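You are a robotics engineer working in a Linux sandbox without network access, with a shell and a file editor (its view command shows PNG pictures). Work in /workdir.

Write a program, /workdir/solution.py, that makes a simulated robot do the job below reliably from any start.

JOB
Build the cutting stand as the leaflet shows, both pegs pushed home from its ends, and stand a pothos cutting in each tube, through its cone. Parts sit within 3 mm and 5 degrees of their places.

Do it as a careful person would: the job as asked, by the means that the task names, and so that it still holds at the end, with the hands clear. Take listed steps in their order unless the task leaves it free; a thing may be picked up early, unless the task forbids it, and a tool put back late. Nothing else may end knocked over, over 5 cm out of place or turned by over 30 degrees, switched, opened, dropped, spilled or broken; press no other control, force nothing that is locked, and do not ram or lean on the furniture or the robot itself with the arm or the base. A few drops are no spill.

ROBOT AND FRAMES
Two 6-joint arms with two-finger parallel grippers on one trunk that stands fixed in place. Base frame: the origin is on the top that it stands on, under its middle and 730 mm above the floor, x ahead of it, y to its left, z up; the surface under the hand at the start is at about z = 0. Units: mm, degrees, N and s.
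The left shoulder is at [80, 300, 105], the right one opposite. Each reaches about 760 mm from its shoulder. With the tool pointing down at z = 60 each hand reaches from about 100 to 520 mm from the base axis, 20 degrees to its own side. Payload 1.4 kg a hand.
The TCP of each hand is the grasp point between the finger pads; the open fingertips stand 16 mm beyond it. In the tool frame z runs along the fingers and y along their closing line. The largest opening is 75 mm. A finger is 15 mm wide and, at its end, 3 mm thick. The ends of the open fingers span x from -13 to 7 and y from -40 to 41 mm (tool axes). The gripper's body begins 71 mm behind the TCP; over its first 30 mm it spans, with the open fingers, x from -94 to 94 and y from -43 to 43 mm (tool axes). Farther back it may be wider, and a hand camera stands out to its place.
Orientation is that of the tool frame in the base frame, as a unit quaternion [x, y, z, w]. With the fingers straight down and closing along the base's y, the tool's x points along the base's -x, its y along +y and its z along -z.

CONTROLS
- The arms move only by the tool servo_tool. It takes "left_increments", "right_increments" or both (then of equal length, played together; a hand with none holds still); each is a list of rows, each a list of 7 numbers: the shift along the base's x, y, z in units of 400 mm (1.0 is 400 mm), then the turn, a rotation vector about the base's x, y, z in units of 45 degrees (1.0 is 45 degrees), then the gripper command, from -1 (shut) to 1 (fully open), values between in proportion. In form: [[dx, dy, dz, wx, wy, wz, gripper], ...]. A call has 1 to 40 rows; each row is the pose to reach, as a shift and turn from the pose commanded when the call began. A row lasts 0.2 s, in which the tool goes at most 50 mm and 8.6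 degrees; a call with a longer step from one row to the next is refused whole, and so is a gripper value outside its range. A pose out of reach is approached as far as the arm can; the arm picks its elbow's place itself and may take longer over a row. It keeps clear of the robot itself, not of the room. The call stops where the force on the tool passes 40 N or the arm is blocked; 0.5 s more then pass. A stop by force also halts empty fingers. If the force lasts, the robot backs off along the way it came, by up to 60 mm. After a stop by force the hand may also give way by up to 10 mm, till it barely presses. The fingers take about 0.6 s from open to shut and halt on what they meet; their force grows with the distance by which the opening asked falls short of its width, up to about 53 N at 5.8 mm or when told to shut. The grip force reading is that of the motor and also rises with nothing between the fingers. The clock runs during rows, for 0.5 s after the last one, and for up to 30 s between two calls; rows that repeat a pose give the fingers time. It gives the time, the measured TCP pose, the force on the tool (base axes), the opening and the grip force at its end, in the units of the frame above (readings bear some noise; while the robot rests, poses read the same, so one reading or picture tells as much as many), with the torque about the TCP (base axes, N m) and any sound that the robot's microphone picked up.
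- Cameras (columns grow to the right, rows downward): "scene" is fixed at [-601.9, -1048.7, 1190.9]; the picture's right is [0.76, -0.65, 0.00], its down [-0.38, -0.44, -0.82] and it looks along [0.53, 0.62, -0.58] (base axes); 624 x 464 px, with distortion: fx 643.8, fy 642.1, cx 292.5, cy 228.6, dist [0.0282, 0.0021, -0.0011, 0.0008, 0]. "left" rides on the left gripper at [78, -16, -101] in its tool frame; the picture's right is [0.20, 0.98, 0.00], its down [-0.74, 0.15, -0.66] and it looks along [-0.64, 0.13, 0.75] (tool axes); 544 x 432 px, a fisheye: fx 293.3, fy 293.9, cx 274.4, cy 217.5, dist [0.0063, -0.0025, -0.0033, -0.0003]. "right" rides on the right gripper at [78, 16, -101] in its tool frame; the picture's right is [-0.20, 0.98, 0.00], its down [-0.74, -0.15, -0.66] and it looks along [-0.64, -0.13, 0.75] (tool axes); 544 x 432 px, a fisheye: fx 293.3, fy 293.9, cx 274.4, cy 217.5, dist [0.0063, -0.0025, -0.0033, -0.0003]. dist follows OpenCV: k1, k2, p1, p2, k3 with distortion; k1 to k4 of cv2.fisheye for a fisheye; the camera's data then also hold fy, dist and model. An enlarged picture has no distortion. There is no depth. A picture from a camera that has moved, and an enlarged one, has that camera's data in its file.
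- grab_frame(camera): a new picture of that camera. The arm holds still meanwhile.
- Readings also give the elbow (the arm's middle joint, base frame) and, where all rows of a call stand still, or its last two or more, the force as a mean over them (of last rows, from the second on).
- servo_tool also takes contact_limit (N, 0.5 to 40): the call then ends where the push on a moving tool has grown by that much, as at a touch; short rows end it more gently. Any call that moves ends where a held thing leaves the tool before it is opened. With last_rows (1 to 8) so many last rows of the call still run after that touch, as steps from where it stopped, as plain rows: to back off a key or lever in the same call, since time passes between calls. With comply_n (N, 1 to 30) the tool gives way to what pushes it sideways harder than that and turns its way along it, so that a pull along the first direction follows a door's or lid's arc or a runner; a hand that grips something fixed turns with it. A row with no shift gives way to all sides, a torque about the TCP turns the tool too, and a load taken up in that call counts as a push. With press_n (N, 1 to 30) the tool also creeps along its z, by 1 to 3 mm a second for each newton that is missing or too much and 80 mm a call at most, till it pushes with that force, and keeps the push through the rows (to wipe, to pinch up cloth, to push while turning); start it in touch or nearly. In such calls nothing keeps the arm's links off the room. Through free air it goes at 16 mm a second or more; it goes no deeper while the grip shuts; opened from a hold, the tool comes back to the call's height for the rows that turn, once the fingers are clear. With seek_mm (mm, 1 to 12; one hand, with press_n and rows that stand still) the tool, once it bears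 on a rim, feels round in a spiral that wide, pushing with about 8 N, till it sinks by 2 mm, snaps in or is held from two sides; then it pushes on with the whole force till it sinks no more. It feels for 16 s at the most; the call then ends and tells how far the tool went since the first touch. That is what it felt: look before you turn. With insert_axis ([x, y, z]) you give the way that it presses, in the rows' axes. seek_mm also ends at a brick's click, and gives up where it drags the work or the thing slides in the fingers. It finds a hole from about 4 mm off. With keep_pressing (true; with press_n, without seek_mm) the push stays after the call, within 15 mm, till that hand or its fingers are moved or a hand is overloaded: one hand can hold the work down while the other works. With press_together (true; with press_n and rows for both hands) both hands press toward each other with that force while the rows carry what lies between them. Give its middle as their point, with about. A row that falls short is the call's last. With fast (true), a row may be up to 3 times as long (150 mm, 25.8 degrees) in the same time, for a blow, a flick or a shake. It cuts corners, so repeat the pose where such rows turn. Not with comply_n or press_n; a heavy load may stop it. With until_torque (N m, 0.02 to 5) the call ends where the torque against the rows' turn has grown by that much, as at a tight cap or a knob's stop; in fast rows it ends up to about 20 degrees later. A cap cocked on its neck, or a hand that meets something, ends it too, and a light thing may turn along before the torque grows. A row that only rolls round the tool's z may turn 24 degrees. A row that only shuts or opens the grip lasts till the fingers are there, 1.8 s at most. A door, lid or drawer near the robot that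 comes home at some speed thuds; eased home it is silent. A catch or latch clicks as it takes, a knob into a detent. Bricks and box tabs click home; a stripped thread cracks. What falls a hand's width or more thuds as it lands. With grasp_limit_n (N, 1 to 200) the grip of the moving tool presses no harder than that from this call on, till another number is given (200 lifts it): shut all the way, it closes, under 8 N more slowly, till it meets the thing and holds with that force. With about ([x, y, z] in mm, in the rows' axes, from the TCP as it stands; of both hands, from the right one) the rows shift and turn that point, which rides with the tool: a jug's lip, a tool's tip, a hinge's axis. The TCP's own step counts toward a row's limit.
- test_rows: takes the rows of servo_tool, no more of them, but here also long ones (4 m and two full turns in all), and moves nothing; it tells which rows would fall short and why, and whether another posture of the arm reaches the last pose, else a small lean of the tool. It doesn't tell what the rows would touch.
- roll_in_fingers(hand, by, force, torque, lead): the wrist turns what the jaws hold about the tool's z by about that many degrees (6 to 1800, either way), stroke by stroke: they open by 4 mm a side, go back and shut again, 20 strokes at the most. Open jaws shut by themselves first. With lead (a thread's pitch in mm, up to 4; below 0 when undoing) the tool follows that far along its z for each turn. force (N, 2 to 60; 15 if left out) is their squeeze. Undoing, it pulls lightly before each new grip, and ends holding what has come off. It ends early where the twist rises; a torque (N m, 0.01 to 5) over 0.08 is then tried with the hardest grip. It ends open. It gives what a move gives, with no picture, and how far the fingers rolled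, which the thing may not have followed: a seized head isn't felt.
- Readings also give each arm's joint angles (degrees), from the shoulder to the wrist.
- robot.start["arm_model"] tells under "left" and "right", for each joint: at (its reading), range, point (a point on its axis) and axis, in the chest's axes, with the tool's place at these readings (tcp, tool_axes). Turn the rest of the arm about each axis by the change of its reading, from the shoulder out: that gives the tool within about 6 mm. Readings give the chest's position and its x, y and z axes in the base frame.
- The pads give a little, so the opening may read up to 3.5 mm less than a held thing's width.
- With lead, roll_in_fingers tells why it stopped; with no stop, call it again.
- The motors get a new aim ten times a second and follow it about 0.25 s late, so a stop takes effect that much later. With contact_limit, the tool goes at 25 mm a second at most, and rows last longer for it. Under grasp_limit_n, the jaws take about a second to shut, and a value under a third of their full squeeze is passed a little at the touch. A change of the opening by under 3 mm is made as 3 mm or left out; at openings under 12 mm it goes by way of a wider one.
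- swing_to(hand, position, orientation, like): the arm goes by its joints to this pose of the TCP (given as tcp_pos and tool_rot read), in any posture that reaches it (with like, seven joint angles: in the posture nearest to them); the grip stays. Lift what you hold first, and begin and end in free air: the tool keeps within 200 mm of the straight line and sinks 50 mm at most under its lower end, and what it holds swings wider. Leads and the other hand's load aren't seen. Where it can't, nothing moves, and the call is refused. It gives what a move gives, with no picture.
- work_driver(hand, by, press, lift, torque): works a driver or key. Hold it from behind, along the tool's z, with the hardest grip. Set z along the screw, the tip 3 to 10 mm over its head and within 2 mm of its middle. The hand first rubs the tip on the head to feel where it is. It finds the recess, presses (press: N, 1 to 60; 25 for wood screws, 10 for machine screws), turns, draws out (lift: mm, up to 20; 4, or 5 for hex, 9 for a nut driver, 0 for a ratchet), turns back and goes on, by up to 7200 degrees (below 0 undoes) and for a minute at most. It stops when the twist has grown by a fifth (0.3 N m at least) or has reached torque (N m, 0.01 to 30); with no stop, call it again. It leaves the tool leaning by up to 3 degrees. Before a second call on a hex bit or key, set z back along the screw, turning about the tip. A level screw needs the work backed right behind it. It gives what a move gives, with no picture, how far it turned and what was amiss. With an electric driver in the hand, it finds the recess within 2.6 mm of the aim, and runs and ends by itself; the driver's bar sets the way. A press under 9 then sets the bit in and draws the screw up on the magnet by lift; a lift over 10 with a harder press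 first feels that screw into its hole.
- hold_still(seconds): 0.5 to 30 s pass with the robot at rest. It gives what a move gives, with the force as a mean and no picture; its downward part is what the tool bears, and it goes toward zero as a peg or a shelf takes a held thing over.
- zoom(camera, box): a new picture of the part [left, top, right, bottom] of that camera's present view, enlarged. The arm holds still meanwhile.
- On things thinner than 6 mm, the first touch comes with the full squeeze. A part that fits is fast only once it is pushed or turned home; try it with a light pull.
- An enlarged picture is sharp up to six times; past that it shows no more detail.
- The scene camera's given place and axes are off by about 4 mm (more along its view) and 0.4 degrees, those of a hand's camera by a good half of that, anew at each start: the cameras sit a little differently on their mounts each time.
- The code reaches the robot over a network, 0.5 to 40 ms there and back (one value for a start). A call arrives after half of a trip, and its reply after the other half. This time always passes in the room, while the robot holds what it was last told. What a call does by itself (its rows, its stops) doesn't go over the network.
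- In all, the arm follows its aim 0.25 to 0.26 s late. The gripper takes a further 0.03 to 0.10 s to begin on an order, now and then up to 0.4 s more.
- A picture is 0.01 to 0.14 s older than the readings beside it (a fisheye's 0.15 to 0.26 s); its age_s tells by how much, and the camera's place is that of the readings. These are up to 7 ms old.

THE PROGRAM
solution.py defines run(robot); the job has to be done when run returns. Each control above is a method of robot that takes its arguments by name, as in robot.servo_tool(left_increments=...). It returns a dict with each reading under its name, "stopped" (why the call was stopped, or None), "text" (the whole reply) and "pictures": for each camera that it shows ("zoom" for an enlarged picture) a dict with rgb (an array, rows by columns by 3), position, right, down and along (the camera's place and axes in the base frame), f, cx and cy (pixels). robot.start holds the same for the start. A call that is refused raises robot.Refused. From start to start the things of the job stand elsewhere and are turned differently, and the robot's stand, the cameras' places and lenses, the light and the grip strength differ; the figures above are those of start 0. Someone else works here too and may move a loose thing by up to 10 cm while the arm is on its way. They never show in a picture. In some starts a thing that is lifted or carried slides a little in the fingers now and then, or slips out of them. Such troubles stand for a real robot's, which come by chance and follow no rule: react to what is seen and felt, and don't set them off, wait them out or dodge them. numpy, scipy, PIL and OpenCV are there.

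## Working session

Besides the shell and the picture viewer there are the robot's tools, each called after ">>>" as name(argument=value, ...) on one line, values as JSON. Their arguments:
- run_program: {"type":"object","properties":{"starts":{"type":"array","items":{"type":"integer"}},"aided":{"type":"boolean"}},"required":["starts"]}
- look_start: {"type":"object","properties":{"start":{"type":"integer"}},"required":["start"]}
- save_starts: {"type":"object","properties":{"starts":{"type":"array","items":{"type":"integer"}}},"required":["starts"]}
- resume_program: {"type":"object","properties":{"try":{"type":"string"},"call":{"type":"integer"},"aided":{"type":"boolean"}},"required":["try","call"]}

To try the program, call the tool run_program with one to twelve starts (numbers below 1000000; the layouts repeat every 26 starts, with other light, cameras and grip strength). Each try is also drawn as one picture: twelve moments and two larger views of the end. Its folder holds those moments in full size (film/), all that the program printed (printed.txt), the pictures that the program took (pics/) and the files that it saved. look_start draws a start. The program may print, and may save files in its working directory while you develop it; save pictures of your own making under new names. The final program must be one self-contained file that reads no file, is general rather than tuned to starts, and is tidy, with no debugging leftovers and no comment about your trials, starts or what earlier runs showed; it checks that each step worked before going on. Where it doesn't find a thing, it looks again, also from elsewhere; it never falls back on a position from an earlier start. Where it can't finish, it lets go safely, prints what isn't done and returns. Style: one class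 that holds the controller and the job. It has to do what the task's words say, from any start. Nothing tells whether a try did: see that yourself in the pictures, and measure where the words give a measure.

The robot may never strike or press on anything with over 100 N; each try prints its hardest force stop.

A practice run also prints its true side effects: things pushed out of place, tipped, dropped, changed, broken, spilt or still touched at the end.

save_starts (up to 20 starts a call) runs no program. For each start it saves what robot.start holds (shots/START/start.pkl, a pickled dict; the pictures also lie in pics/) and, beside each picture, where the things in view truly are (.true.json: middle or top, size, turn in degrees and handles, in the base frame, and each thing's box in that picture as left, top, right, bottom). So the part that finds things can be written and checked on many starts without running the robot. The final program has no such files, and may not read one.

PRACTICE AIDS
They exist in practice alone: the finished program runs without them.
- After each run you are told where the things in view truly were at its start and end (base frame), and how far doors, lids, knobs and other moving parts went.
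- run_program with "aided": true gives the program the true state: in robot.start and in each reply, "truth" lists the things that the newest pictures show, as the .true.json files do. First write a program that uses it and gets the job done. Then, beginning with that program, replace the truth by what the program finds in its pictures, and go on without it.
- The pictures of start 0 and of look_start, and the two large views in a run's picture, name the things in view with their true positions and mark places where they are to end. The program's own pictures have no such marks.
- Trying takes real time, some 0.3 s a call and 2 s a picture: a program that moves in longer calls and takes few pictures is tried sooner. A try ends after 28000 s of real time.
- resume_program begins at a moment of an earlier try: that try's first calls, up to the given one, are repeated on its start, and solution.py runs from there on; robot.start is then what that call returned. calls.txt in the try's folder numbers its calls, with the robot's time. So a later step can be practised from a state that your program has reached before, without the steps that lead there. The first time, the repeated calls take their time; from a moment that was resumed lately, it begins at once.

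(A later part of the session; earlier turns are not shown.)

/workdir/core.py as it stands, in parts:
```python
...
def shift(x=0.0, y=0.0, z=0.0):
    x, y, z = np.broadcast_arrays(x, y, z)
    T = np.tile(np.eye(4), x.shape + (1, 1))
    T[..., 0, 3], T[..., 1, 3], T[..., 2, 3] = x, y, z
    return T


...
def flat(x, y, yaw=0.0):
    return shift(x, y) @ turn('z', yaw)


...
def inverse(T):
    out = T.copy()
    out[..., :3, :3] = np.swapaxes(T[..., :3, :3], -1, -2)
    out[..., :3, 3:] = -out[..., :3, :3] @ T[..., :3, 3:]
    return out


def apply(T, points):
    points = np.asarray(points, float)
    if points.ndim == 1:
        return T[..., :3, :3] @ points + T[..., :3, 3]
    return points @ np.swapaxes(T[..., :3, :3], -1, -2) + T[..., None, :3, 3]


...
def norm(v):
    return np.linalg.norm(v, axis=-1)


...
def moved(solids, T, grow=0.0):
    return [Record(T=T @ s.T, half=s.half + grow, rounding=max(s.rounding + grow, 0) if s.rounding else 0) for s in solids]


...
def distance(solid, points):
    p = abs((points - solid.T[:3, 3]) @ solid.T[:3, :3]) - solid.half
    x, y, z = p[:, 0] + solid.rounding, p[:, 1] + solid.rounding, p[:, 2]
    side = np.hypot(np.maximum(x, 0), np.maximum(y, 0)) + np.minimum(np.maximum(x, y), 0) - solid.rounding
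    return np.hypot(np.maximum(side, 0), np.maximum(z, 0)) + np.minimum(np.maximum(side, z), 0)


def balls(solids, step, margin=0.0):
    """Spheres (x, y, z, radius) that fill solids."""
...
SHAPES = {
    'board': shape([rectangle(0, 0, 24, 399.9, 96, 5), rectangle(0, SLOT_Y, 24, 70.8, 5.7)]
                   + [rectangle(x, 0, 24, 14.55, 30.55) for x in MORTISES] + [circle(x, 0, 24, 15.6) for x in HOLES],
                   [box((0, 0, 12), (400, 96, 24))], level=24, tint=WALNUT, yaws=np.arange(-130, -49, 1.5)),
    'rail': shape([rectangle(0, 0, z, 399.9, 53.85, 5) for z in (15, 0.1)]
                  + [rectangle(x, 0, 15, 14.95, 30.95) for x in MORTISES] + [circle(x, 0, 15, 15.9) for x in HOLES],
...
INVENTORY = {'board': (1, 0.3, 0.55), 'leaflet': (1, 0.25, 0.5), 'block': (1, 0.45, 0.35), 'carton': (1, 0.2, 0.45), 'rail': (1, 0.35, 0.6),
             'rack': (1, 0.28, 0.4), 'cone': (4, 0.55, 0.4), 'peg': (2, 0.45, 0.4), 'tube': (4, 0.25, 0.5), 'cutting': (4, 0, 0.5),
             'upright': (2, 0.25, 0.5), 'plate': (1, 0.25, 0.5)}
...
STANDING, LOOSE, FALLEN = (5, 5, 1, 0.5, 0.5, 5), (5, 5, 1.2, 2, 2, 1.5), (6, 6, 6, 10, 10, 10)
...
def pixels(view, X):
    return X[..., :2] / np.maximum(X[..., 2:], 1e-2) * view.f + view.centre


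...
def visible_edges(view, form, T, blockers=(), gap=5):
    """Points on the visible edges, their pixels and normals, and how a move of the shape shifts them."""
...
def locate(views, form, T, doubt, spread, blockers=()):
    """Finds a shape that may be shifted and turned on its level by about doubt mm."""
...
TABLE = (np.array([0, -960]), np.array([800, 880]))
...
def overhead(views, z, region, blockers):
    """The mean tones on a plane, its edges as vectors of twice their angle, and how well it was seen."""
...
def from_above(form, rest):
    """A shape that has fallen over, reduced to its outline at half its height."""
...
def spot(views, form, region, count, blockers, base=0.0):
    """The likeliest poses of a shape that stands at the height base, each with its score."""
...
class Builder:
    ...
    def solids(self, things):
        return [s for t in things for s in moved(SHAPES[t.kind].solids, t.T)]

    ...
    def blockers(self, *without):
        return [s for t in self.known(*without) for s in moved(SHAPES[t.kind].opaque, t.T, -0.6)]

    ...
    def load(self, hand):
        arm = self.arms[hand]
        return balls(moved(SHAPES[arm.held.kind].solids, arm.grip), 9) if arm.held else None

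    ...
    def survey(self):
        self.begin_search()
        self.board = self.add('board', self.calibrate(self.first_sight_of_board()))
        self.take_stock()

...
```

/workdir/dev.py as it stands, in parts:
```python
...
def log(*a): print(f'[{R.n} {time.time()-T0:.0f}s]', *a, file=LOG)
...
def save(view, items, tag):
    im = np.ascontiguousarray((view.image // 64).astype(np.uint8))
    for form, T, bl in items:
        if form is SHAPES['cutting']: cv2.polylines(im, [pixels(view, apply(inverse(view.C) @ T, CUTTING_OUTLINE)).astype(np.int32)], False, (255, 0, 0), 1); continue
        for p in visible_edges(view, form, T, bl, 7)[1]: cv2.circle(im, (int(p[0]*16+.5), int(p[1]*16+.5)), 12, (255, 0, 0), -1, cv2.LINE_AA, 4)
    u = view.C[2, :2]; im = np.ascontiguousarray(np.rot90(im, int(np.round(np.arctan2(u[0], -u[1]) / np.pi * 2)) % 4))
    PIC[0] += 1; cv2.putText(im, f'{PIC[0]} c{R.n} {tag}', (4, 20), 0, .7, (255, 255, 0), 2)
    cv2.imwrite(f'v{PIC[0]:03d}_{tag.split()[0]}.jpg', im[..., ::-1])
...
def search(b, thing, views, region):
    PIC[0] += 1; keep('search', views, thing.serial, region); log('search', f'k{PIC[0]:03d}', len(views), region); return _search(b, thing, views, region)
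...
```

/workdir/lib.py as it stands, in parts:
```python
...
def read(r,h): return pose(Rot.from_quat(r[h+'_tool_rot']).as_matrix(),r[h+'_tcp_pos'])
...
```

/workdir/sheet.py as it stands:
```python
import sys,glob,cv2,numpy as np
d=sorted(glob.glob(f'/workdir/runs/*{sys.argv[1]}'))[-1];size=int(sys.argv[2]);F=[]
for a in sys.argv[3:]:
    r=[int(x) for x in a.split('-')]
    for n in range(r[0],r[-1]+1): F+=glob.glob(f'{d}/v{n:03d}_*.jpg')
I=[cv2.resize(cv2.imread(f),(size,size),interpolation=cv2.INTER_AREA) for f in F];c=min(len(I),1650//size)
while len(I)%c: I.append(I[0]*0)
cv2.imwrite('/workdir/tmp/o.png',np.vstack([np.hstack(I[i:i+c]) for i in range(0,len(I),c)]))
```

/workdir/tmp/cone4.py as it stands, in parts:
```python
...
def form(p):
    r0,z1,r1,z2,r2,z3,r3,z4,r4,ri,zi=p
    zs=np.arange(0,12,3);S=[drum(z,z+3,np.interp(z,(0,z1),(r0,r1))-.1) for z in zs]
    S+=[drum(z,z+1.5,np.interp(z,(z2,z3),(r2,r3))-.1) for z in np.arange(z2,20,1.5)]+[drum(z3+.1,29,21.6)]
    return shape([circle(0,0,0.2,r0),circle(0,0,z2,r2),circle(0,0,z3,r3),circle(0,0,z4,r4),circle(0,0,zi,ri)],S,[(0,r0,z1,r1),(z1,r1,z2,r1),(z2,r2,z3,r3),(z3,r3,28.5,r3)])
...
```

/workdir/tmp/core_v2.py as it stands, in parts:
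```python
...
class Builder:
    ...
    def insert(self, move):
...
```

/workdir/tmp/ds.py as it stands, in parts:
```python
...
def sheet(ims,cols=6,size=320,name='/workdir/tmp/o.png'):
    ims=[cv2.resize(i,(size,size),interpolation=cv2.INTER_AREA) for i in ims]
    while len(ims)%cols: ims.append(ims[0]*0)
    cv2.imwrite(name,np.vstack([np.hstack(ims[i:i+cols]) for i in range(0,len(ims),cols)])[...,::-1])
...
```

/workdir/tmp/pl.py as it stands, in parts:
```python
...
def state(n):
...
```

```bash
cd /workdir; sed -n '/    def missing/,/    # -* planning/p' core.py; sed -n '/^def spot(/,/^# ---/p' core.py; grep -n "locate tube\|^\[[0-9]* [0-9]*s\] scan" runs/038_start240/log.txt | sed -n '1,60p' | cut -c1-170 | grep -v "share 0\.[89]" | head -30
```

```text
    def missing(self, kind):
        return INVENTORY[kind][0] - sum(t.kind == kind for t in self.things)

    def greens(self, views, wanted=None):
        """The green in the views, without that of the known cuttings other than the wanted one."""
        cuttings = [t for t in self.known() if t.kind == 'cutting']
        printed = [s for t in self.things if t.kind in ('leaflet', 'carton') for s in moved(SHAPES[t.kind].solids[:1], t.T, 3)]
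        blockers = self.blockers(*cuttings) + self.solids([t for t in self.known() if t.kind == 'tube'])
        maps = green_maps(views, blockers, None if wanted and wanted.T[2, 2] > 0.5 else printed)
        for thing in cuttings:
            for view, chart in zip(views, maps) if thing is not wanted else ():
                erase_cutting(view, [chart], thing.T)
        return maps

    def guesses(self, kind, views, region, count, rest=None, base=0.0):
        """Fits for things of a kind that the views may show and that are not known yet, the likeliest first."""
        if kind == 'cutting':
            standing = [t.T @ hole @ ANY_YAW for t in self.known() if t.kind == 'block' for hole in IN_BLOCK]
            for T, score in spot_cuttings(views, self.greens(views), region, count, standing, self.rng):
                yield Record(T=T, share=score - 0.2)
            return
        form, blockers, rigid = SHAPES[kind], self.blockers(), self.solids([t for t in self.known() if t.kind != 'cutting'])
        for T, score in spot(views, form if rest is None else from_above(form, rest), region, count + 4, blockers, base):
            T = T if rest is None else T @ rest
            core = balls(moved(form.solids[:1], T), 12)[:, :3]
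            if score > INVENTORY[kind][1] * (1 if rest is None else 0.5) and all(distance(s, core).min() > 0 for s in rigid):
                best = sorted(views, key=lambda v: -len(visible_edges(v, form, T, blockers)[0]))[:6]
                found = locate(best, form, T, 12 if kind in ('leaflet', 'carton') else 5, STANDING if rest is None else FALLEN, blockers)
                if rest is not None:
                    found.share *= min(found.count / norm(form.solids[0].half) / 2, 1)
                yield found

    def admit(self, kind, found):
        """Adds a thing that a fit has shown, after a closer look if the fit leaves doubt."""
        form, least = SHAPES[kind], INVENTORY[kind][2]
        if 0.6 * least < found.share < least + 0.08:
            views = self.close_views(corners(moved(form.solids, found.T)), 3, self.blockers())
            if not views:
                return
            if kind == 'cutting':
                T, score = fit_lying_cutting(views, self.greens(views), found.T, 5, self.rng)
                found = Record(T=T, share=score - 0.2)
            else:
                found = locate(views, form, found.T, 4, STANDING, self.blockers())
        if found.share > least:
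            thing = self.add(kind, found.T)
            thing.host = self.holder_of(thing)
            for content, offset in IN_RACK if kind == 'rack' else ():
                self.add(content, found.T @ offset, thing)

    def take_stock(self):
        """Looks over the table, from ever new sides, until nothing is missing."""
        self.begin_search()
        views = []
        for count in (30, 10, 10):
            views += self.scan(TABLE, count, views)
            for kind in filter(self.missing, SOUGHT):
                for found in self.guesses(kind, views, TABLE, self.missing(kind)):
                    self.admit(kind, found)
                    if not self.missing(kind):
                        break
            if not any(map(self.missing, SOUGHT)):
                break
        self.tabletop = np.vstack([self.tabletop, corners(self.solids(self.things))[:, :2]])
        self.room = POLE + moved(WALL, shift(x=max(705, self.tabletop[:, 0].max())))

    def survey(self):
        self.begin_search()
        self.board = self.add('board', self.calibrate(self.first_sight_of_board()))
        self.take_stock()

    # ------------------------------------------------------------ planning
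def spot(views, form, region, count, blockers, base=0.0):
    """The likeliest poses of a shape that stands at the height base, each with its score."""
    chart = overhead(views, base + form.level, region, blockers)
    reach = norm(corners(form.solids)[:, :2]).max()
    step = CELL * (2 if reach > 60 else 1)
    chart = cv2.resize(chart, None, fx=CELL / step, fy=CELL / step, interpolation=cv2.INTER_AREA)
    offsets = span(reach + 14, step)
    cells = grid(offsets, offsets, (form.level - 1,))
    rim = form.edges[(abs(form.edges[:, 2] - form.level) < 1.5) & (abs(form.edges[:, 5]) < 0.1)]
    scores, yaws = np.zeros(chart.shape[:2], np.float32), np.zeros(chart.shape[:2])
    for yaw in form.yaws:
        index = np.round((apply(turn('z', yaw), rim[:, :3])[:, :2] - offsets[0]) / step).astype(int)
        kernel = np.zeros((len(offsets),) * 2, complex)
        np.add.at(kernel, tuple(index.T), -np.exp(2j * np.radians(yaw)) * (rim[:, 3] + 1j * rim[:, 4]) ** 2 / len(rim))
        score = cv2.filter2D(chart[..., 3], -1, kernel.real) + cv2.filter2D(chart[..., 4], -1, kernel.imag)
        if form.tint:
            depth = np.min([distance(s, cells) for s in moved(form.solids, turn('z', yaw))], 0).reshape(kernel.shape)
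            inner, outer = depth < 0, (depth > 3) & (depth < 14)
            contrast = cv2.filter2D(chart[..., :3] @ np.float32(form.tint), -1, inner / inner.sum() - outer / outer.sum())
            score = (score + 0.1) * np.clip(contrast / np.dot(form.tint, form.tint), 0, 1.2)
        yaws[score > scores] = yaw
        scores = np.maximum(scores, score)
    places = grid(*[np.arange(n) for n in scores.shape]) * step + region[0] + (step - CELL) / 2
    scores, found = scores.ravel(), []
    for _ in range(count):
        i = scores.argmax()
        found.append((flat(*places[i], yaws.flat[i]) @ shift(z=base), scores[i]))
        scores[norm(places - places[i]) < min(1.5 * reach, 50)] = 0
    return found


# ---------------------------------------------------------------- cuttings
14:[183 285s] scan 30 ['leaflet', 'block', 'carton', 'rail', 'rack', 'cone', 'peg', 'tube', 'cutting', 'upright', 'plate']
26:[183 468s] locate tube 6 pic 12 share 0.53 n 206 moved [-0.3 -0.4 -0.1  0.1 -0.  -0. ] (441.7,695.6,-0.1 yaw -0.0 tilt 0.1)
27:[193 507s] locate tube 3 pic 15 share 0.54 n 630 moved [-0.8  0.  -0.1  0.   0.1 -0. ] (440.9,695.6,-0.2 yaw 0.0 tilt 0.1)
28:[193 513s] locate tube 6 pic 15 share 0.48 n 193 moved [-0.4  0.3 -0.   0.   0.1  0. ] (615.6,570.3,-0.0 yaw 0.0 tilt 0.1)
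29:[202 532s] locate tube 3 pic 18 share 0.51 n 568 moved [-2.7 -0.7 -0.6  0.1 -0.  -0. ] (612.9,569.6,-0.7 yaw -0.0 tilt 0.1)
30:[202 535s] locate tube 6 pic 18 share 0.52 n 187 moved [-0.3  0.9  0.   0.   0.   0. ] (499.7,770.9,0.0 yaw 0.0 tilt 0.0)
31:[211 552s] locate tube 3 pic 21 share 0.68 n 739 moved [-1.8 -1.4 -0.7  0.   0.2  0. ] (497.8,769.5,-0.7 yaw 0.0 tilt 0.2)
32:[211 555s] locate tube 6 pic 21 share 0.19 n 79 moved [ 0.7 -1.9  0.   0.  -0.  -0. ] (266.7,-919.9,0.0 yaw -0.0 tilt 0.0)
33:[211 559s] locate tube 6 pic 21 share 0.30 n 121 moved [ 0.8 -0.9  0.1  0.   0.   0. ] (386.8,-886.9,0.1 yaw 0.0 tilt 0.0)
34:[243 648s] scan 10 ['tube']
35:[243 653s] locate tube 6 pic 21 share 0.40 n 44 moved [-0.3 -0.3 -0.   0.  -0.1  0. ] (77.7,369.7,-0.0 yaw -0.0 tilt 0.1)
36:[252 669s] locate tube 3 pic 24 share 0.11 n 7 moved [-2.  -0.   0.1  0.  -0.  -0. ] (75.6,369.7,0.1 yaw -0.0 tilt 0.1)
37:[286 730s] scan 10 ['tube']
38:[286 735s] locate tube 6 pic 24 share 0.40 n 45 moved [-0.3 -0.3 -0.   0.  -0.1  0. ] (77.7,369.7,-0.0 yaw -0.0 tilt 0.1)
39:[295 750s] locate tube 3 pic 27 share 0.17 n 13 moved [ 1.5 -0.7 -0.1  0.   0.   0. ] (79.2,369.0,-0.1 yaw -0.0 tilt 0.1)
40:[295 751s] locate tube 6 pic 27 share 0.16 n 71 moved [ 0.7 -1.8  0.   0.  -0.   0. ] (266.7,-919.8,0.0 yaw -0.0 tilt 0.0)
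340:[708 1736s] locate tube 1 pic 128 share 0.47 n 194 moved [-0.   0.3 -0.6  0.  -0.  -0. ] (612.9,569.9,-1.3 yaw -0.0 tilt 0.1)
371:[743 1824s] locate tube 1 pic 142 share 0.56 n 221 moved [ 0.1  0.2 -0.3  0.1 -0.   0. ] (441.1,695.8,-0.5 yaw 0.0 tilt 0.2)
402:[777 1903s] locate tube 1 pic 156 share 0.63 n 242 moved [ 0.8  0.3 -0.7  0.   0.   0. ] (498.6,769.8,-1.3 yaw 0.0 tilt 0.2)
430:[903 2092s] scan 30 ['tube']
431:[903 2099s] locate tube 6 pic 169 share 0.30 n 112 moved [ 0.9  0.7 -0.  -0.   0.   0. ] (386.9,-887.3,-0.0 yaw -0.0 tilt 0.0)
432:[913 2116s] locate tube 3 pic 172 share 0.15 n 152 moved [-1.   0.7 -0.  -0.  -0.  -0. ] (385.8,-886.7,-0.1 yaw -0.0 tilt 0.0)
433:[945 2163s] scan 10 ['tube']
434:[945 2168s] locate tube 6 pic 172 share 0.30 n 112 moved [ 0.9  0.7 -0.  -0.   0.   0. ] (386.9,-887.3,-0.0 yaw -0.0 tilt 0.0)
435:[955 2190s] locate tube 3 pic 175 share 0.23 n 216 moved [ 0.3  1.8  0.2  0.   0.  -0. ] (387.1,-885.5,0.2 yaw -0.0 tilt 0.0)
436:[989 2240s] scan 10 ['tube']
437:[989 2246s] locate tube 6 pic 175 share 0.26 n 99 moved [ 0.3 -0.2  0.  -0.  -0.   0. ] (384.3,-888.2,0.0 yaw 0.0 tilt 0.0)
462:[1084 2366s] scan 30 ['tube']
463:[1084 2372s] locate tube 6 pic 175 share 0.25 n 98 moved [ 0.3 -0.9  0.   0.  -0.   0. ] (384.3,-888.9,0.0 yaw 0.0 tilt 0.0)
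464:[1118 2433s] scan 10 ['tube']
```

View /workdir/runs/038_start240/map.png

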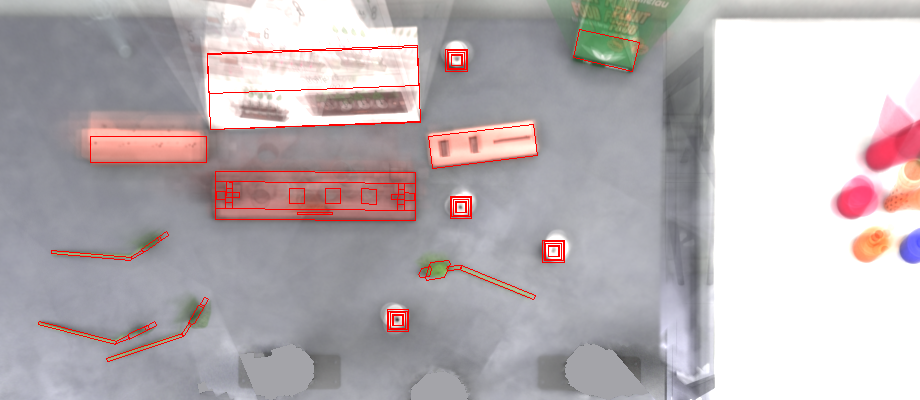

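```bash
cd /workdir; sed -n '/^def tones/,/^def sample/p;/^def nearest_edges/,/^def edge_maps/p;/^def onto_plane/,/^def from_above/p' core.py; grep -n "^TABLE\|^CELL" core.py; cat tmp/ds.py | head -30; ls runs/038_start240/*.pkl | head -3; ls runs/*/survey.pkl | wc -l
```

```text
def tones(view):
    """How light, how warm and how green each pixel is."""
    r, g, b = cv2.split(cv2.log(view.image.astype(np.float32) / 64 + 10))
    return cv2.merge([(r + g + b) / 3, r - b, g - np.maximum(r, b)])


def pixels(view, X):
    return X[..., :2] / np.maximum(X[..., 2:], 1e-2) * view.f + view.centre


def sample(image, uv):
def nearest_edges(view, uv, normal, reach):
    """How far along each normal the picture has an edge, and how clear it is."""
    steps = np.arange(-reach - 2, reach + 3)
    along = normal[:, ::-1] * (1, -1)
    colour = sample(view.image, uv[:, None, None] + steps[:, None, None] * normal[:, None, None]
                    + np.array([-2, 0, 2])[:, None] * along[:, None, None]).mean(2) / 64
    slope = (colour[:, 2:] - colour[:, :-2]) / 2
    strength = np.sqrt(slope.mean(2) ** 2 + 2 * (slope[..., 0] - slope[..., 2]) ** 2) / (colour.mean((1, 2))[:, None] + 12)
    a, b, c = strength[:, :-2], strength[:, 1:-1], strength[:, 2:]
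    steps = steps[2:-2]
    merit = np.where((b >= a) & (b > c) & (b > 0.012), np.minimum(b, 0.06) ** 0.5 * np.exp(-(steps / (0.8 * reach)) ** 2), 0)
    best = np.arange(len(uv)), merit.argmax(1)
    a, b, c = a[best], b[best], c[best]
    return steps[best[1]] + 0.5 * (a - c) / np.minimum(a - 2 * b + c, -1e-9), np.where(merit[best] > 0, np.minimum(b / 0.03, 1), 0)


def best_nudge(view, form, T, blockers):
    """The shift of a picture, within the doubt about its camera's aim, at which it suits a shape best."""
    nudges = grid(span(3, 0.4), span(3, 0.4))
    u, v = np.degrees(nudges * view.doubt / view.f).T
    poses = view.C @ turn('y', u) @ turn('x', -v) @ inverse(view.C) @ T
    return nudges[(match(view, form, T, poses, 3, blockers) - 0.006 * norm(nudges) ** 2).argmax()] * view.doubt


def fit(views, form, T, expected, spread, blockers=(), reaches=(9, 6, 4, 3, 2, 2)):
    """Moves a shape from T until its edges lie on those of the pictures; spread holds it near the expected pose.

    Of several pictures, each may be nudged by as much as its camera's aim is in doubt.
    """
    result, doubts = Record(T=T, share=0.0, count=0, information=np.zeros((6, 6))), [view.doubt * (len(views) > 1) for view in views]
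    nudges = np.array([best_nudge(view, form, T, blockers) if doubt else (0, 0) for view, doubt in zip(views, doubts)])
    spread = np.r_[spread, np.repeat(doubts, 2) + 0.001]
    for reach in reaches:
        rows = []
        for view, nudge, own in zip(views, nudges, np.eye(len(views))):
            _, uv, normal, J = visible_edges(view, form, T, blockers)
            if len(uv):
                rows.append(np.c_[J, np.kron(own, normal), np.transpose(nearest_edges(view, uv + nudge, normal, reach))])
        if not rows:
            return result
        rows = np.vstack(rows)
        J, offset, clear = rows[:, :-2], rows[:, -2], rows[:, -1]
        strayed, step = np.r_[untwist(inverse(expected) @ T), nudges.ravel()], np.zeros(len(spread))
        prior = np.diag(max(1, len(rows) / len(views) / 12) / spread ** 2)
        for scale in (0.6, 0.36, 0.24, 0.18):
            weight = clear / (1 + ((offset - J @ step) / max(scale * reach, 0.4)) ** 2) ** 2
            information = J.T @ (J * weight[:, None])
            step = np.linalg.solve(information + prior, J.T @ (weight * offset) - prior @ strayed)
        T, nudges = T @ twist(step[:6]), nudges + step[6:].reshape(-1, 2)
    good = (abs(offset - J @ step) < 1) & (clear > 0)
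    return Record(T=T, share=good.mean(), count=int(good.sum()), information=information[:6, :6])


def edge_maps(view, tolerance):
def onto_plane(view, image, z, region):
    scale = image.shape[1] / view.size[0]
    centre = (view.centre + 0.5) * scale - 0.5
    M = inverse(view.C) @ shift(*region[0], z)
    H = np.array([[view.f * scale, 0, centre[0]], [0, view.f * scale, centre[1]], [0, 0, 1]]) @ (M[:3, [1, 0, 3]] * (CELL, CELL, 1))
    size = ((region[1] - region[0]) / CELL).astype(int)
    return cv2.warpPerspective(image, H, (size[1], size[0]), flags=cv2.INTER_LINEAR | cv2.WARP_INVERSE_MAP)


def coarse_rays(view):
    """The lines of sight through every eighth pixel, and the shape of their picture."""
    rows, columns = view.size[::-1] // 8
    uv = (grid(np.arange(rows), np.arange(columns))[:, ::-1] + 0.5) * view.size[0] / columns
    return unit(np.c_[(uv - view.centre) / view.f, np.ones(len(uv))] @ view.C[:3, :3].T), (rows, columns)


def trust(view, z, blockers):
    """A small picture of how well each part of a view shows the plane."""
    eye, (rays, size) = view.C[:3, 3], coarse_rays(view)
    steep = np.maximum(-rays[:, 2], 1e-3)
    length = (eye[2] - z) / steep
    weight = steep / (1 + (length / view.f / 1.2) ** 3) * (steep > 0.2) * ~hidden(eye, eye + rays * length[:, None], view.blockers + blockers)
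    return cv2.erode(weight.reshape(size).astype(np.float32), np.ones((3, 3)), borderType=cv2.BORDER_CONSTANT, borderValue=0)


def overhead(views, z, region, blockers):
    """The mean tones on a plane, its edges as vectors of twice their angle, and how well it was seen."""
    total, weights = 0, 1e-4
    for view in views:
        weight = onto_plane(view, trust(view, z, blockers), z, region)
        tone = onto_plane(view, tones(view), z, region)
        gx, gy = (cv2.Sobel(tone[..., :2], -1, *order) / 8 for order in ((0, 1), (1, 0)))
        xx, yy, xy = (product[..., 0] + product[..., 1] for product in (gx * gx, gy * gy, gx * gy))
        power = xx + yy + 0.025 ** 2
        total = total + weight[..., None] * cv2.merge([*cv2.split(tone), (xx - yy) / power, 2 * xy / power])
        weights = weights + weight
    total /= weights[..., None]
    total[weights < 2e-3, :3] = np.median(total[weights >= 2e-3, :3], 0) if (weights >= 2e-3).any() else 0
    return total


def from_above(form, rest):
742:TABLE = (np.array([0, -960]), np.array([800, 880]))
743:CELL = 2.0
import sys,pickle,cv2,numpy as np,glob
sys.path.insert(0,'/workdir')
from core import *
np.set_printoptions(precision=2,suppress=True,linewidth=170)
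def load(n,run=None):
    f=sorted(glob.glob(f'/workdir/runs/{run or "*"}_start{n}/data.pkl'))[-1]
    d=pickle.load(open(f,'rb'));V=[]
    for t,v in d['views']:
        rgb=cv2.imdecode(v['rgb'],1)
        w=make_view(dict(rgb=rgb,f=v['f'],cx=v['centre'][0],cy=v['centre'][1]),v['C'],v['blockers']);w.tag=t;w.rgb=rgb;V.append(w)
    d['views']=V
    t=[t for t in d['truth'] if 'board' in t['name']][0]
    d['fix']=d['board']@inverse(flat(*t['centre'][:2],t['yaw']))
    for t in d['truth']: t['T']=d['fix']@flat(*t['centre'][:2],t['yaw'])
    return d
def sheet(ims,cols=6,size=320,name='/workdir/tmp/o.png'):
    ims=[cv2.resize(i,(size,size),interpolation=cv2.INTER_AREA) for i in ims]
    while len(ims)%cols: ims.append(ims[0]*0)
    cv2.imwrite(name,np.vstack([np.hstack(ims[i:i+cols]) for i in range(0,len(ims),cols)])[...,::-1])
def upright(v):
    "picture turned so that up is up"
    u=v.C[2,:2];k=int(np.round(np.arctan2(u[0],-u[1])/np.pi*2))%4
    return np.ascontiguousarray(np.rot90(v.rgb,k))
def draw(v,form,T,blockers=(),col=(255,0,0),im=None,gap=5):
    im=v.rgb.copy() if im is None else im
    for p in visible_edges(v,form,T,blockers,gap)[1]: cv2.circle(im,(int(p[0]*16+.5),int(p[1]*16+.5)),10,col,-1,cv2.LINE_AA,4)
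    return im
def rect(v,T,ur,vr,s=6,g=10):
    "plane z=0 of T; u right, v up"
    u=np.arange(ur[0],ur[1],1/s);w=np.arange(vr[1],vr[0],-1/s)
runs/038_start240/k003.pkl
runs/038_start240/k006.pkl
runs/038_start240/k009.pkl
93
```

```bash
cd /workdir/tmp; cat > sv.py <<'EOF'
from pl import *
def views_of(f):
    V=pickle.load(open(f,'rb'))[2]
    for v in V: v.rgb=cv2.imdecode(v.image,1); v.image=v.rgb.astype(np.uint16)*64
    return V
if __name__=='__main__':
    V=views_of('/workdir/runs/038_start240/survey.pkl'); print(len(V),V[0].image.dtype)
    f=sorted(glob.glob('/workdir/state/240_*'),key=lambda f:float(f[:-4].split('_')[-1]))[-1]
    b=state(f.split('/')[-1][:-4]); form=SHAPES['tube']
    for T,s in spot(V,form,TABLE,14,b.blockers()): print(T[:2,3],round(float(s),2))
    reg=(np.array([620,550]),np.array([780,720]))
    g=spot(V,form,reg,3,b.blockers()); print([(T[:2,3],round(float(s),2)) for T,s in g])
    T=flat(697,630)
    best=sorted(V,key=lambda v:-len(visible_edges(v,form,T,b.blockers())[0]))[:8]
    r=locate(best[:6],form,T,8,STANDING,b.blockers());print(r.T[:3,3],r.share,r.count)
    ims=[]
    for v in best:
        uv=pixels(v,apply(inverse(v.C),apply(r.T,(0,0,55)))).astype(int);h=int(v.f*85/norm(v.C[:3,3]-r.T[:3,3]))
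        im=cv2.copyMakeBorder(v.rgb,h,h,h,h,0)[uv[1]:uv[1]+2*h,uv[0]:uv[0]+2*h]; ims.append(im); print(v.C[:3,3].round(),h,len(visible_edges(v,form,T,b.blockers())[0]))
    c=overhead(V,105,reg,b.blockers()); m=np.clip(norm(c[...,3:5])*400,0,255).astype(np.uint8); ims.append(cv2.merge([m]*3))
    sheet([i for i in ims if i.size],5,260)
EOF
timeout 280 python3 sv.py; sed -n '/^def make_view/,/^def tones/p' ../core.py
```

```text
50 uint16
[406. 354.] 0.63
[406. 140.] 0.6
[406. 282.] 0.55
[404. 212.] 0.5
[ 268. -908.] 0.41
[692. 628.] 0.41
[ 324. -924.] 0.36
[410. 412.] 0.35
[410.  62.] 0.3
[ 636. -354.] 0.3
[ 390. -886.] 0.3
[  0. 562.] 0.29
[ 246. -960.] 0.29
[ 268. -830.] 0.29
[(array([692., 628.]), 0.41), (array([672., 594.]), 0.12), (array([672., 662.]), 0.11)]
[696.7 630.1  -0.1] 0.4679611650485437 241
[401. 429. 443.] 51 105
[436. 485. 397.] 59 98
[126. 498. 528.] 37 87
[435. 350. 447.] 49 80
[382. 527. 457.] 51 79
[186. 394. 344.] 44 67
[265. -22. 449.] 32 58
[188.  32. 547.] 30 54
def make_view(picture, C, blockers, doubt):
    image = cv2.GaussianBlur(picture['rgb'].astype(np.uint16) * 64, (0, 0), 0.8)
    return Record(image=image, f=picture['f'], C=C, centre=np.array([picture['cx'], picture['cy']]),
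                  size=np.array(image.shape[1::-1]), blockers=blockers, doubt=picture['f'] * np.radians(doubt))


def tones(view):
```

View /workdir/tmp/o.png

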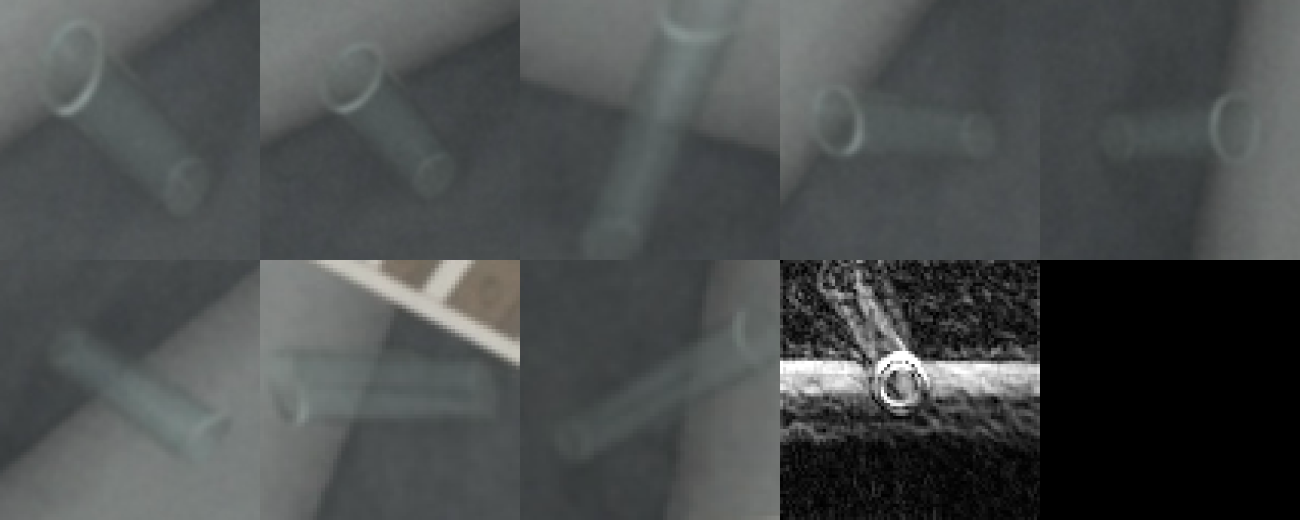

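```bash
cd /workdir; python3 - <<'EOF'
import re,glob,collections,numpy as np
rows=collections.defaultdict(list); pos=collections.defaultdict(list)
L=[]
for f in sorted(glob.glob('runs/0[3]*/log.txt')):
    n=int(re.search(r'start(\d+)',f).group(1)); txt=open(f).read()
    if '=== missing' not in txt or 'resumed' in txt[:200]: continue
    head=txt[:txt.index('=== missing')]
    for m in re.finditer(r'\] \d+ (\w+) \(([-\d.]+),([-\d.]+)',head): pos[n%26,m[1]].append((float(m[2]),float(m[3])))
    for m in re.finditer(r'locate (\w+) (\d) pic \d+ share ([\d.]+) n (\d+) moved .*\(([-\d.]+),([-\d.]+),',head): L.append((n,m[1],int(m[2]),float(m[3]),int(m[4]),float(m[5]),float(m[6])))
pos[6,'tube'].append((697,630))
for n,k,v,s,c,x,y in L:
    if k=='board': continue
    true=any(np.hypot(x-a,y-b)<25 for a,b in pos[n%26,k])
    rows[k,v>3,true].append((s,n,round(x),round(y)))
for key in sorted(rows):
    r=sorted(rows[key],reverse=not key[2]); print(key,len(r),r[:6])
EOF
```

```text
('block', True, True) 52 [(0.55, 190, 434, 350), (0.56, 237, 504, 101), (0.58, 229, 517, 285), (0.58, 244, 503, 183), (0.61, 238, 508, 252), (0.63, 182, 442, 444)]
('carton', False, True) 1 [(0.56, 179, 641, -629)]
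('carton', True, True) 52 [(0.53, 179, 639, -624), (0.56, 178, 674, -757), (0.56, 190, 672, -554), (0.56, 237, 727, -804), (0.56, 242, 673, -552), (0.56, 243, 708, -628)]
('cone', False, True) 1 [(0.77, 229, 291, -474)]
('cone', True, True) 208 [(0.47, 229, 291, -474), (0.5, 229, 364, -513), (0.52, 179, 551, -330), (0.52, 226, 632, -565), (0.52, 235, 339, -267), (0.53, 236, 479, -253)]
('leaflet', True, True) 52 [(0.73, 179, 468, -49), (0.73, 236, 542, -47), (0.75, 185, 505, -256), (0.76, 171, 482, -68), (0.76, 237, 506, -255), (0.76, 241, 545, 27)]
('peg', True, True) 104 [(0.54, 229, 239, -347), (0.54, 237, 261, 34), (0.54, 237, 262, 34), (0.54, 238, 268, -531), (0.57, 214, 491, 255), (0.58, 171, 280, -321)]
('rack', False, True) 1 [(0.51, 190, 464, -317)]
('rack', True, True) 52 [(0.44, 190, 462, -316), (0.48, 245, 486, -377), (0.5, 178, 502, -519), (0.52, 185, 506, -623), (0.55, 226, 517, -644), (0.55, 229, 582, -412)]
('rail', False, True) 2 [(0.87, 190, 155, 21), (0.89, 242, 154, 21)]
('rail', True, True) 52 [(0.65, 190, 156, 21), (0.65, 242, 156, 21), (0.68, 179, 246, -51), (0.71, 245, 242, -7), (0.72, 219, 241, -8), (0.74, 229, 222, -20)]
('tube', False, False) 6 [(0.38, 244, 728, 785), (0.3, 244, 730, 788), (0.22, 219, 621, -612), (0.17, 240, 79, 369), (0.11, 240, 76, 370), (0.08, 183, 642, -452)]
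('tube', False, True) 54 [(0.44, 235, 301, 666), (0.5, 229, 196, 245), (0.5, 233, 702, 418), (0.51, 240, 613, 570), (0.52, 235, 505, 678), (0.53, 240, 443, 696)]
('tube', True, False) 48 [(0.45, 244, 729, 786), (0.41, 244, 730, 787), (0.4, 240, 78, 370), (0.4, 240, 78, 370), (0.38, 229, 758, 854), (0.34, 219, 622, -613)]
('tube', True, True) 208 [(0.48, 240, 616, 570), (0.48, 240, 697, 630), (0.49, 237, 648, 281), (0.49, 240, 616, 570), (0.5, 162, 616, 570), (0.51, 179, 434, 36)]
```

```bash
cd /workdir; grep -n "" runs/038_start235/log.txt | sed -n '/=== take cutting21 (695/,/=== take cutting21 (384/p' | grep -v "settle\|set_fingers\|green_share\|warmth" | cut -c1-170 | head -40
```

```text
457:[808 2087s] === take cutting21 (695.5,396.7,4.2 yaw 136.1 tilt 84.3) left[0] cost 7.2 seat 108 tcp [ -5.  12. 130.] lean 90 a [ 29.  65.  55.   4.  25. -68.]
460:[812 2094s] fit_cutting 6 pic 184 score 0.95 [-0.   0.2  0.   0.1  0.  -0.4] (695.2,396.8,4.3 yaw 134.7 tilt 84.4)
463:[821 2111s] REPLY servo_tool tcp [702.4, 529.4, 48.9] [161.2, -591.1, 382.0] {'grasp_limit_n': 200} stopped in row 3 (left hand): the held thing left the tool; the co
465:[823 2114s] fit_cutting 1 pic 185 score 0.48 [ 0.   0.  -0.5 -0.1 -4.9  2.9] (707.4,396.5,26.5 yaw 139.7 tilt 82.1)
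468:[836 2163s] fit_cutting 3 pic 188 score 0.53 [-2.5  0.3 10.1 -3.8  5.8 -0.7] (418.0,14.1,159.8 yaw 83.7 tilt 7.0)
470:[836 2166s] locate stand 3 pic 191 share 0.72 n 1246 moved [-1.1 -1.   0.1  0.1  0.   0.1] (426.2,137.1,0.1 yaw -87.7 tilt 0.1)
471:[837 2177s] turn_anew seat 108.0 cost 7.2 turn 172
473:[840 2189s] left_to_go 105.1 [  0.9   0.6 105.1   0.4  -0.8  -0.5] F [-0.5, -1.2, 0.9] w 4.7
474:[841 2195s] left_to_go 101.2 [ -1.2  -0.6 101.2  -0.1   0.2  -0.7] F [-0.1, 1.3, -1.0] w 4.7
475:[842 2202s] left_to_go 85.1 [-0.9 -0.5 85.1  0.3 -0.4 -0.7] F [0.0, -0.3, 1.0] w 4.7
476:[843 2211s] left_to_go 82.4 [-0.3 -0.3 82.4  0.  -0.2 -0.7] F [-0.1, 1.0, -0.1] w 4.7
477:[844 2219s] left_to_go 64.4 [-1.2  0.2 64.4  0.1  0.2 -0.5] F [0.2, 1.1, 0.3] w 4.7
478:[845 2227s] left_to_go 64.6 [ 1.2  0.9 64.6  0.2 -0.4 -0.6] F [-0.2, 0.3, -0.4] w 4.7
479:[846 2235s] left_to_go 44.3 [ 0.2  0.1 44.3  0.2 -0.6 -0.6] F [0.2, -0.4, 1.3] w 4.7
480:[847 2241s] left_to_go 42.2 [-1.9 -0.3 42.2  0.1  0.1 -0.5] F [-0.1, -0.3, -0.6] w 4.7
481:[848 2248s] left_to_go 27.5 [ 2.1  1.9 27.5  0.8 -1.6 -0.7] F [-0.2, -0.4, 1.3] w 4.7
482:[849 2257s] left_to_go 26.6 [-0.4  0.9 26.6  0.2 -0.3 -0.8] F [0.7, 0.5, -0.6] w 4.7
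483:[850 2265s] left_to_go 9.9 [ 1.2  1.8  9.9  0.7 -1.2 -0.4] F [-0.5, -0.2, 1.0] w 4.7
484:[851 2270s] left_to_go 9.8 [-0.1  1.1  9.8  0.3 -0.5 -0.4] F [0.2, -1.5, -0.9] w 4.7
487:[856 2294s] mount === cutting21 LOST host board (430.4,29.2,23.0 yaw 84.0 tilt 0.1)
488:[857 2297s] CHECKPOINT cutting call 857 235_2081.6
489:[874 2353s] locate stand 4 pic 195 share 0.64 n 2587 moved [ 1.3  1.1  0.4  0.  -0.1 -0.3] (427.3,135.9,0.4 yaw -88.0 tilt 0.1)
490:[874 2353s] fit_cutting 4 pic 199 score 0.32 [-0.  0.  0.  0. -0.  0.] (425.4,22.2,278.0 yaw -145.9 tilt 4.5)
491:[874 2353s] fit_cutting 4 pic 203 score 0.32 [-0.3 -0.1 -2.7 -0.2  0.7  0.2] (428.6,21.7,276.8 yaw -64.2 tilt 6.2)
492:[874 2353s] fit_cutting 4 pic 207 score 0.32 [-0.2  0.2  1.7  0.3  0.2  0. ] (419.2,36.0,276.6 yaw -90.0 tilt 5.1)
494:[884 2381s] locate stand 3 pic 210 share 0.62 n 1687 moved [-0.3 -0.3 -0.   0.1  0.   0.2] (426.9,136.2,0.4 yaw -87.8 tilt 0.1)
495:[884 2381s] find_lost === board1 loose host None (426.9,136.2,0.4 yaw -87.8 tilt 0.1)
496:[909 2423s] search k211 11 (array([ 240., -122.]), array([564.1, 185.2]))
497:[921 2441s] fit_cutting 4 pic 215 score 0.92 [ 0.2 -1.1 -0.9 -0.3 -1.1 -3.8] (384.7,28.1,29.8 yaw -23.2 tilt 99.6)
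498:[921 2441s] find_lost === cutting21 loose host None (384.7,28.1,29.8 yaw -23.2 tilt 99.6)
499:[922 2442s] CHECKPOINT cutting call 922 235_2250.7
500:[922 2448s] === take cutting21 (384.7,28.1,29.8 yaw -23.2 tilt 99.6) left[0] cost 8.2 RELAY (215.8,-94.8,5.0 yaw 168.9 tilt 90.0) tcp [ -8.  11. 130.] lean 90 a [ -54
```

```bash
cd /workdir; python3 - <<'EOF'
import sys
sys.path.insert(0,'/workdir/tmp'); from ed import Ed; e=Ed()
e.rep("'tube': (4, 0.25, 0.5)","'tube': (4, 0.25, 0.45)")
e.rep('''def spot(views, form, region, count, blockers, base=0.0):
    """The likeliest poses of a shape that stands at the height base, each with its score."""''','''def spot(views, form, region, blockers, base=0.0):
    """The likeliest poses of a shape that stands at the height base, one after the other, each with its score."""''')
e.rep('''    scores, found = scores.ravel(), []
    for _ in range(count):
        i = scores.argmax()
        found.append((flat(*places[i], yaws.flat[i]) @ shift(z=base), scores[i]))
        scores[norm(places - places[i]) < min(1.5 * reach, 50)] = 0
    return found
''','''    scores = scores.ravel()
    for _ in range(25):
        i = scores.argmax()
        yield flat(*places[i], yaws.flat[i]) @ shift(z=base), scores[i]
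        scores[norm(places - places[i]) < min(1.5 * reach, 50)] = 0
''')
e.rep('''        for T, score in spot(views, form if rest is None else from_above(form, rest), region, count + 4, blockers, base):
            T = T if rest is None else T @ rest
            core = balls(moved(form.solids[:1], T), 12)[:, :3]
            if score > INVENTORY[kind][1] * (1 if rest is None else 0.5) and all(distance(s, core).min() > 0 for s in rigid):
''','''        count += 6 if region is TABLE else 3
        for T, score in spot(views, form if rest is None else from_above(form, rest), region, blockers, base):
            if not count or score < INVENTORY[kind][1] * (1 if rest is None else 0.5):
                return
            T = T if rest is None else T @ rest
            core = balls(moved(form.solids[:1], T), 12)[:, :3]
            if all(distance(s, core).min() > 0 for s in rigid):
                count -= 1
''')
e.save()
EOF
grep -n "spot(" core.py; grep -n "locate cone\|=== .*cone10" runs/038_start235/log.txt | tail -4 | cut -c1-150; grep "locate stand" runs/038_start235/log.txt | tail -14 | cut -c1-90;  python3 sheet.py 038_start235 400 181 186-188 189-191 192-194
```

```text
797:def spot(views, form, region, blockers, base=0.0):
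1497:            guesses = [(score, locate(views, form, T, 8, (8, 8, 8, 0.4, 0.4, 3))) for T, score in spot(views, form, TABLE, 4, [])]
1526:        for T, score in spot(views, form if rest is None else from_above(form, rest), region, blockers, base):
403:[737 1905s] locate cone 1 pic 156 share 0.73 n 290 moved [ 1.2  0.9  0.1 -0.1  0.1  0. ] (455.4,-121.1,0.3 yaw -0.0 tilt 0.2)
427:[766 1989s] === take cone10 (123.0,-86.6,0.1 yaw 0.0 tilt 0.0) left[0] cost 2.3 seat -108 tcp [ 0.  0. 26.] lean 30 a [-81.  13. 115.  22.  -3.  -
430:[771 2002s] locate cone 1 pic 166 share 0.71 n 320 moved [ 0.6 -1.2  0.5  0.   0.1 -0. ] (123.6,-87.8,0.6 yaw -0.0 tilt 0.1)
454:[795 2067s] mount === cone10 SEATED host board (423.2,243.9,111.1 yaw -87.9 tilt 0.0)
[836 2166s] locate stand 3 pic 191 share 0.72 n 1246 moved [-1.1 -1.   0.1  0.1  0.   0.1]
[874 2353s] locate stand 4 pic 195 share 0.64 n 2587 moved [ 1.3  1.1  0.4  0.  -0.1 -0.3]
[884 2381s] locate stand 3 pic 210 share 0.62 n 1687 moved [-0.3 -0.3 -0.   0.1  0.   0.2]
[991 2608s] locate stand 3 pic 230 share 0.48 n 704 moved [-0.3 -0.2  0.2 -0.1 -0.1 -0.4] 
[1001 2638s] locate stand 3 pic 236 share 0.50 n 923 moved [-0.3  0.8  0.1 -0.  -0.1 -0.1]
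[1025 2692s] locate stand 3 pic 240 share 0.61 n 1786 moved [-0.4 -0.3 -0.1 -0.1  0.  -0.1
[1126 2883s] locate stand 3 pic 265 share 0.75 n 1483 moved [-0.2 -0.2 -0.3 -0.  -0.   0.1
[1162 2973s] locate stand 4 pic 269 share 0.60 n 2392 moved [ 0.1  0.3  0.6 -0.1  0.1  0. 
[1201 3055s] locate stand 2 pic 291 share 0.78 n 821 moved [ 0.1  0.2  0.  -0.1 -0.   0.3]
[1238 3139s] locate stand 4 pic 295 share 0.50 n 1530 moved [ 0.6  0.2  0.2 -0.   0.1 -0.3
[1267 3222s] locate stand 3 pic 315 share 0.62 n 669 moved [-0.1 -0.7  0.2  0.1 -0.  -0.2]
[1307 3336s] locate stand 4 pic 319 share 0.57 n 2354 moved [ 0.5  0.1  0.3 -0.1  0.  -0.3
[1335 3401s] locate stand 3 pic 339 share 0.56 n 1095 moved [-0.1  0.5  0.2 -0.1 -0.1  0.1
[1374 3492s] locate stand 4 pic 343 share 0.50 n 1886 moved [ 1.1  0.1 -0.  -0.1 -0.  -0.2
```

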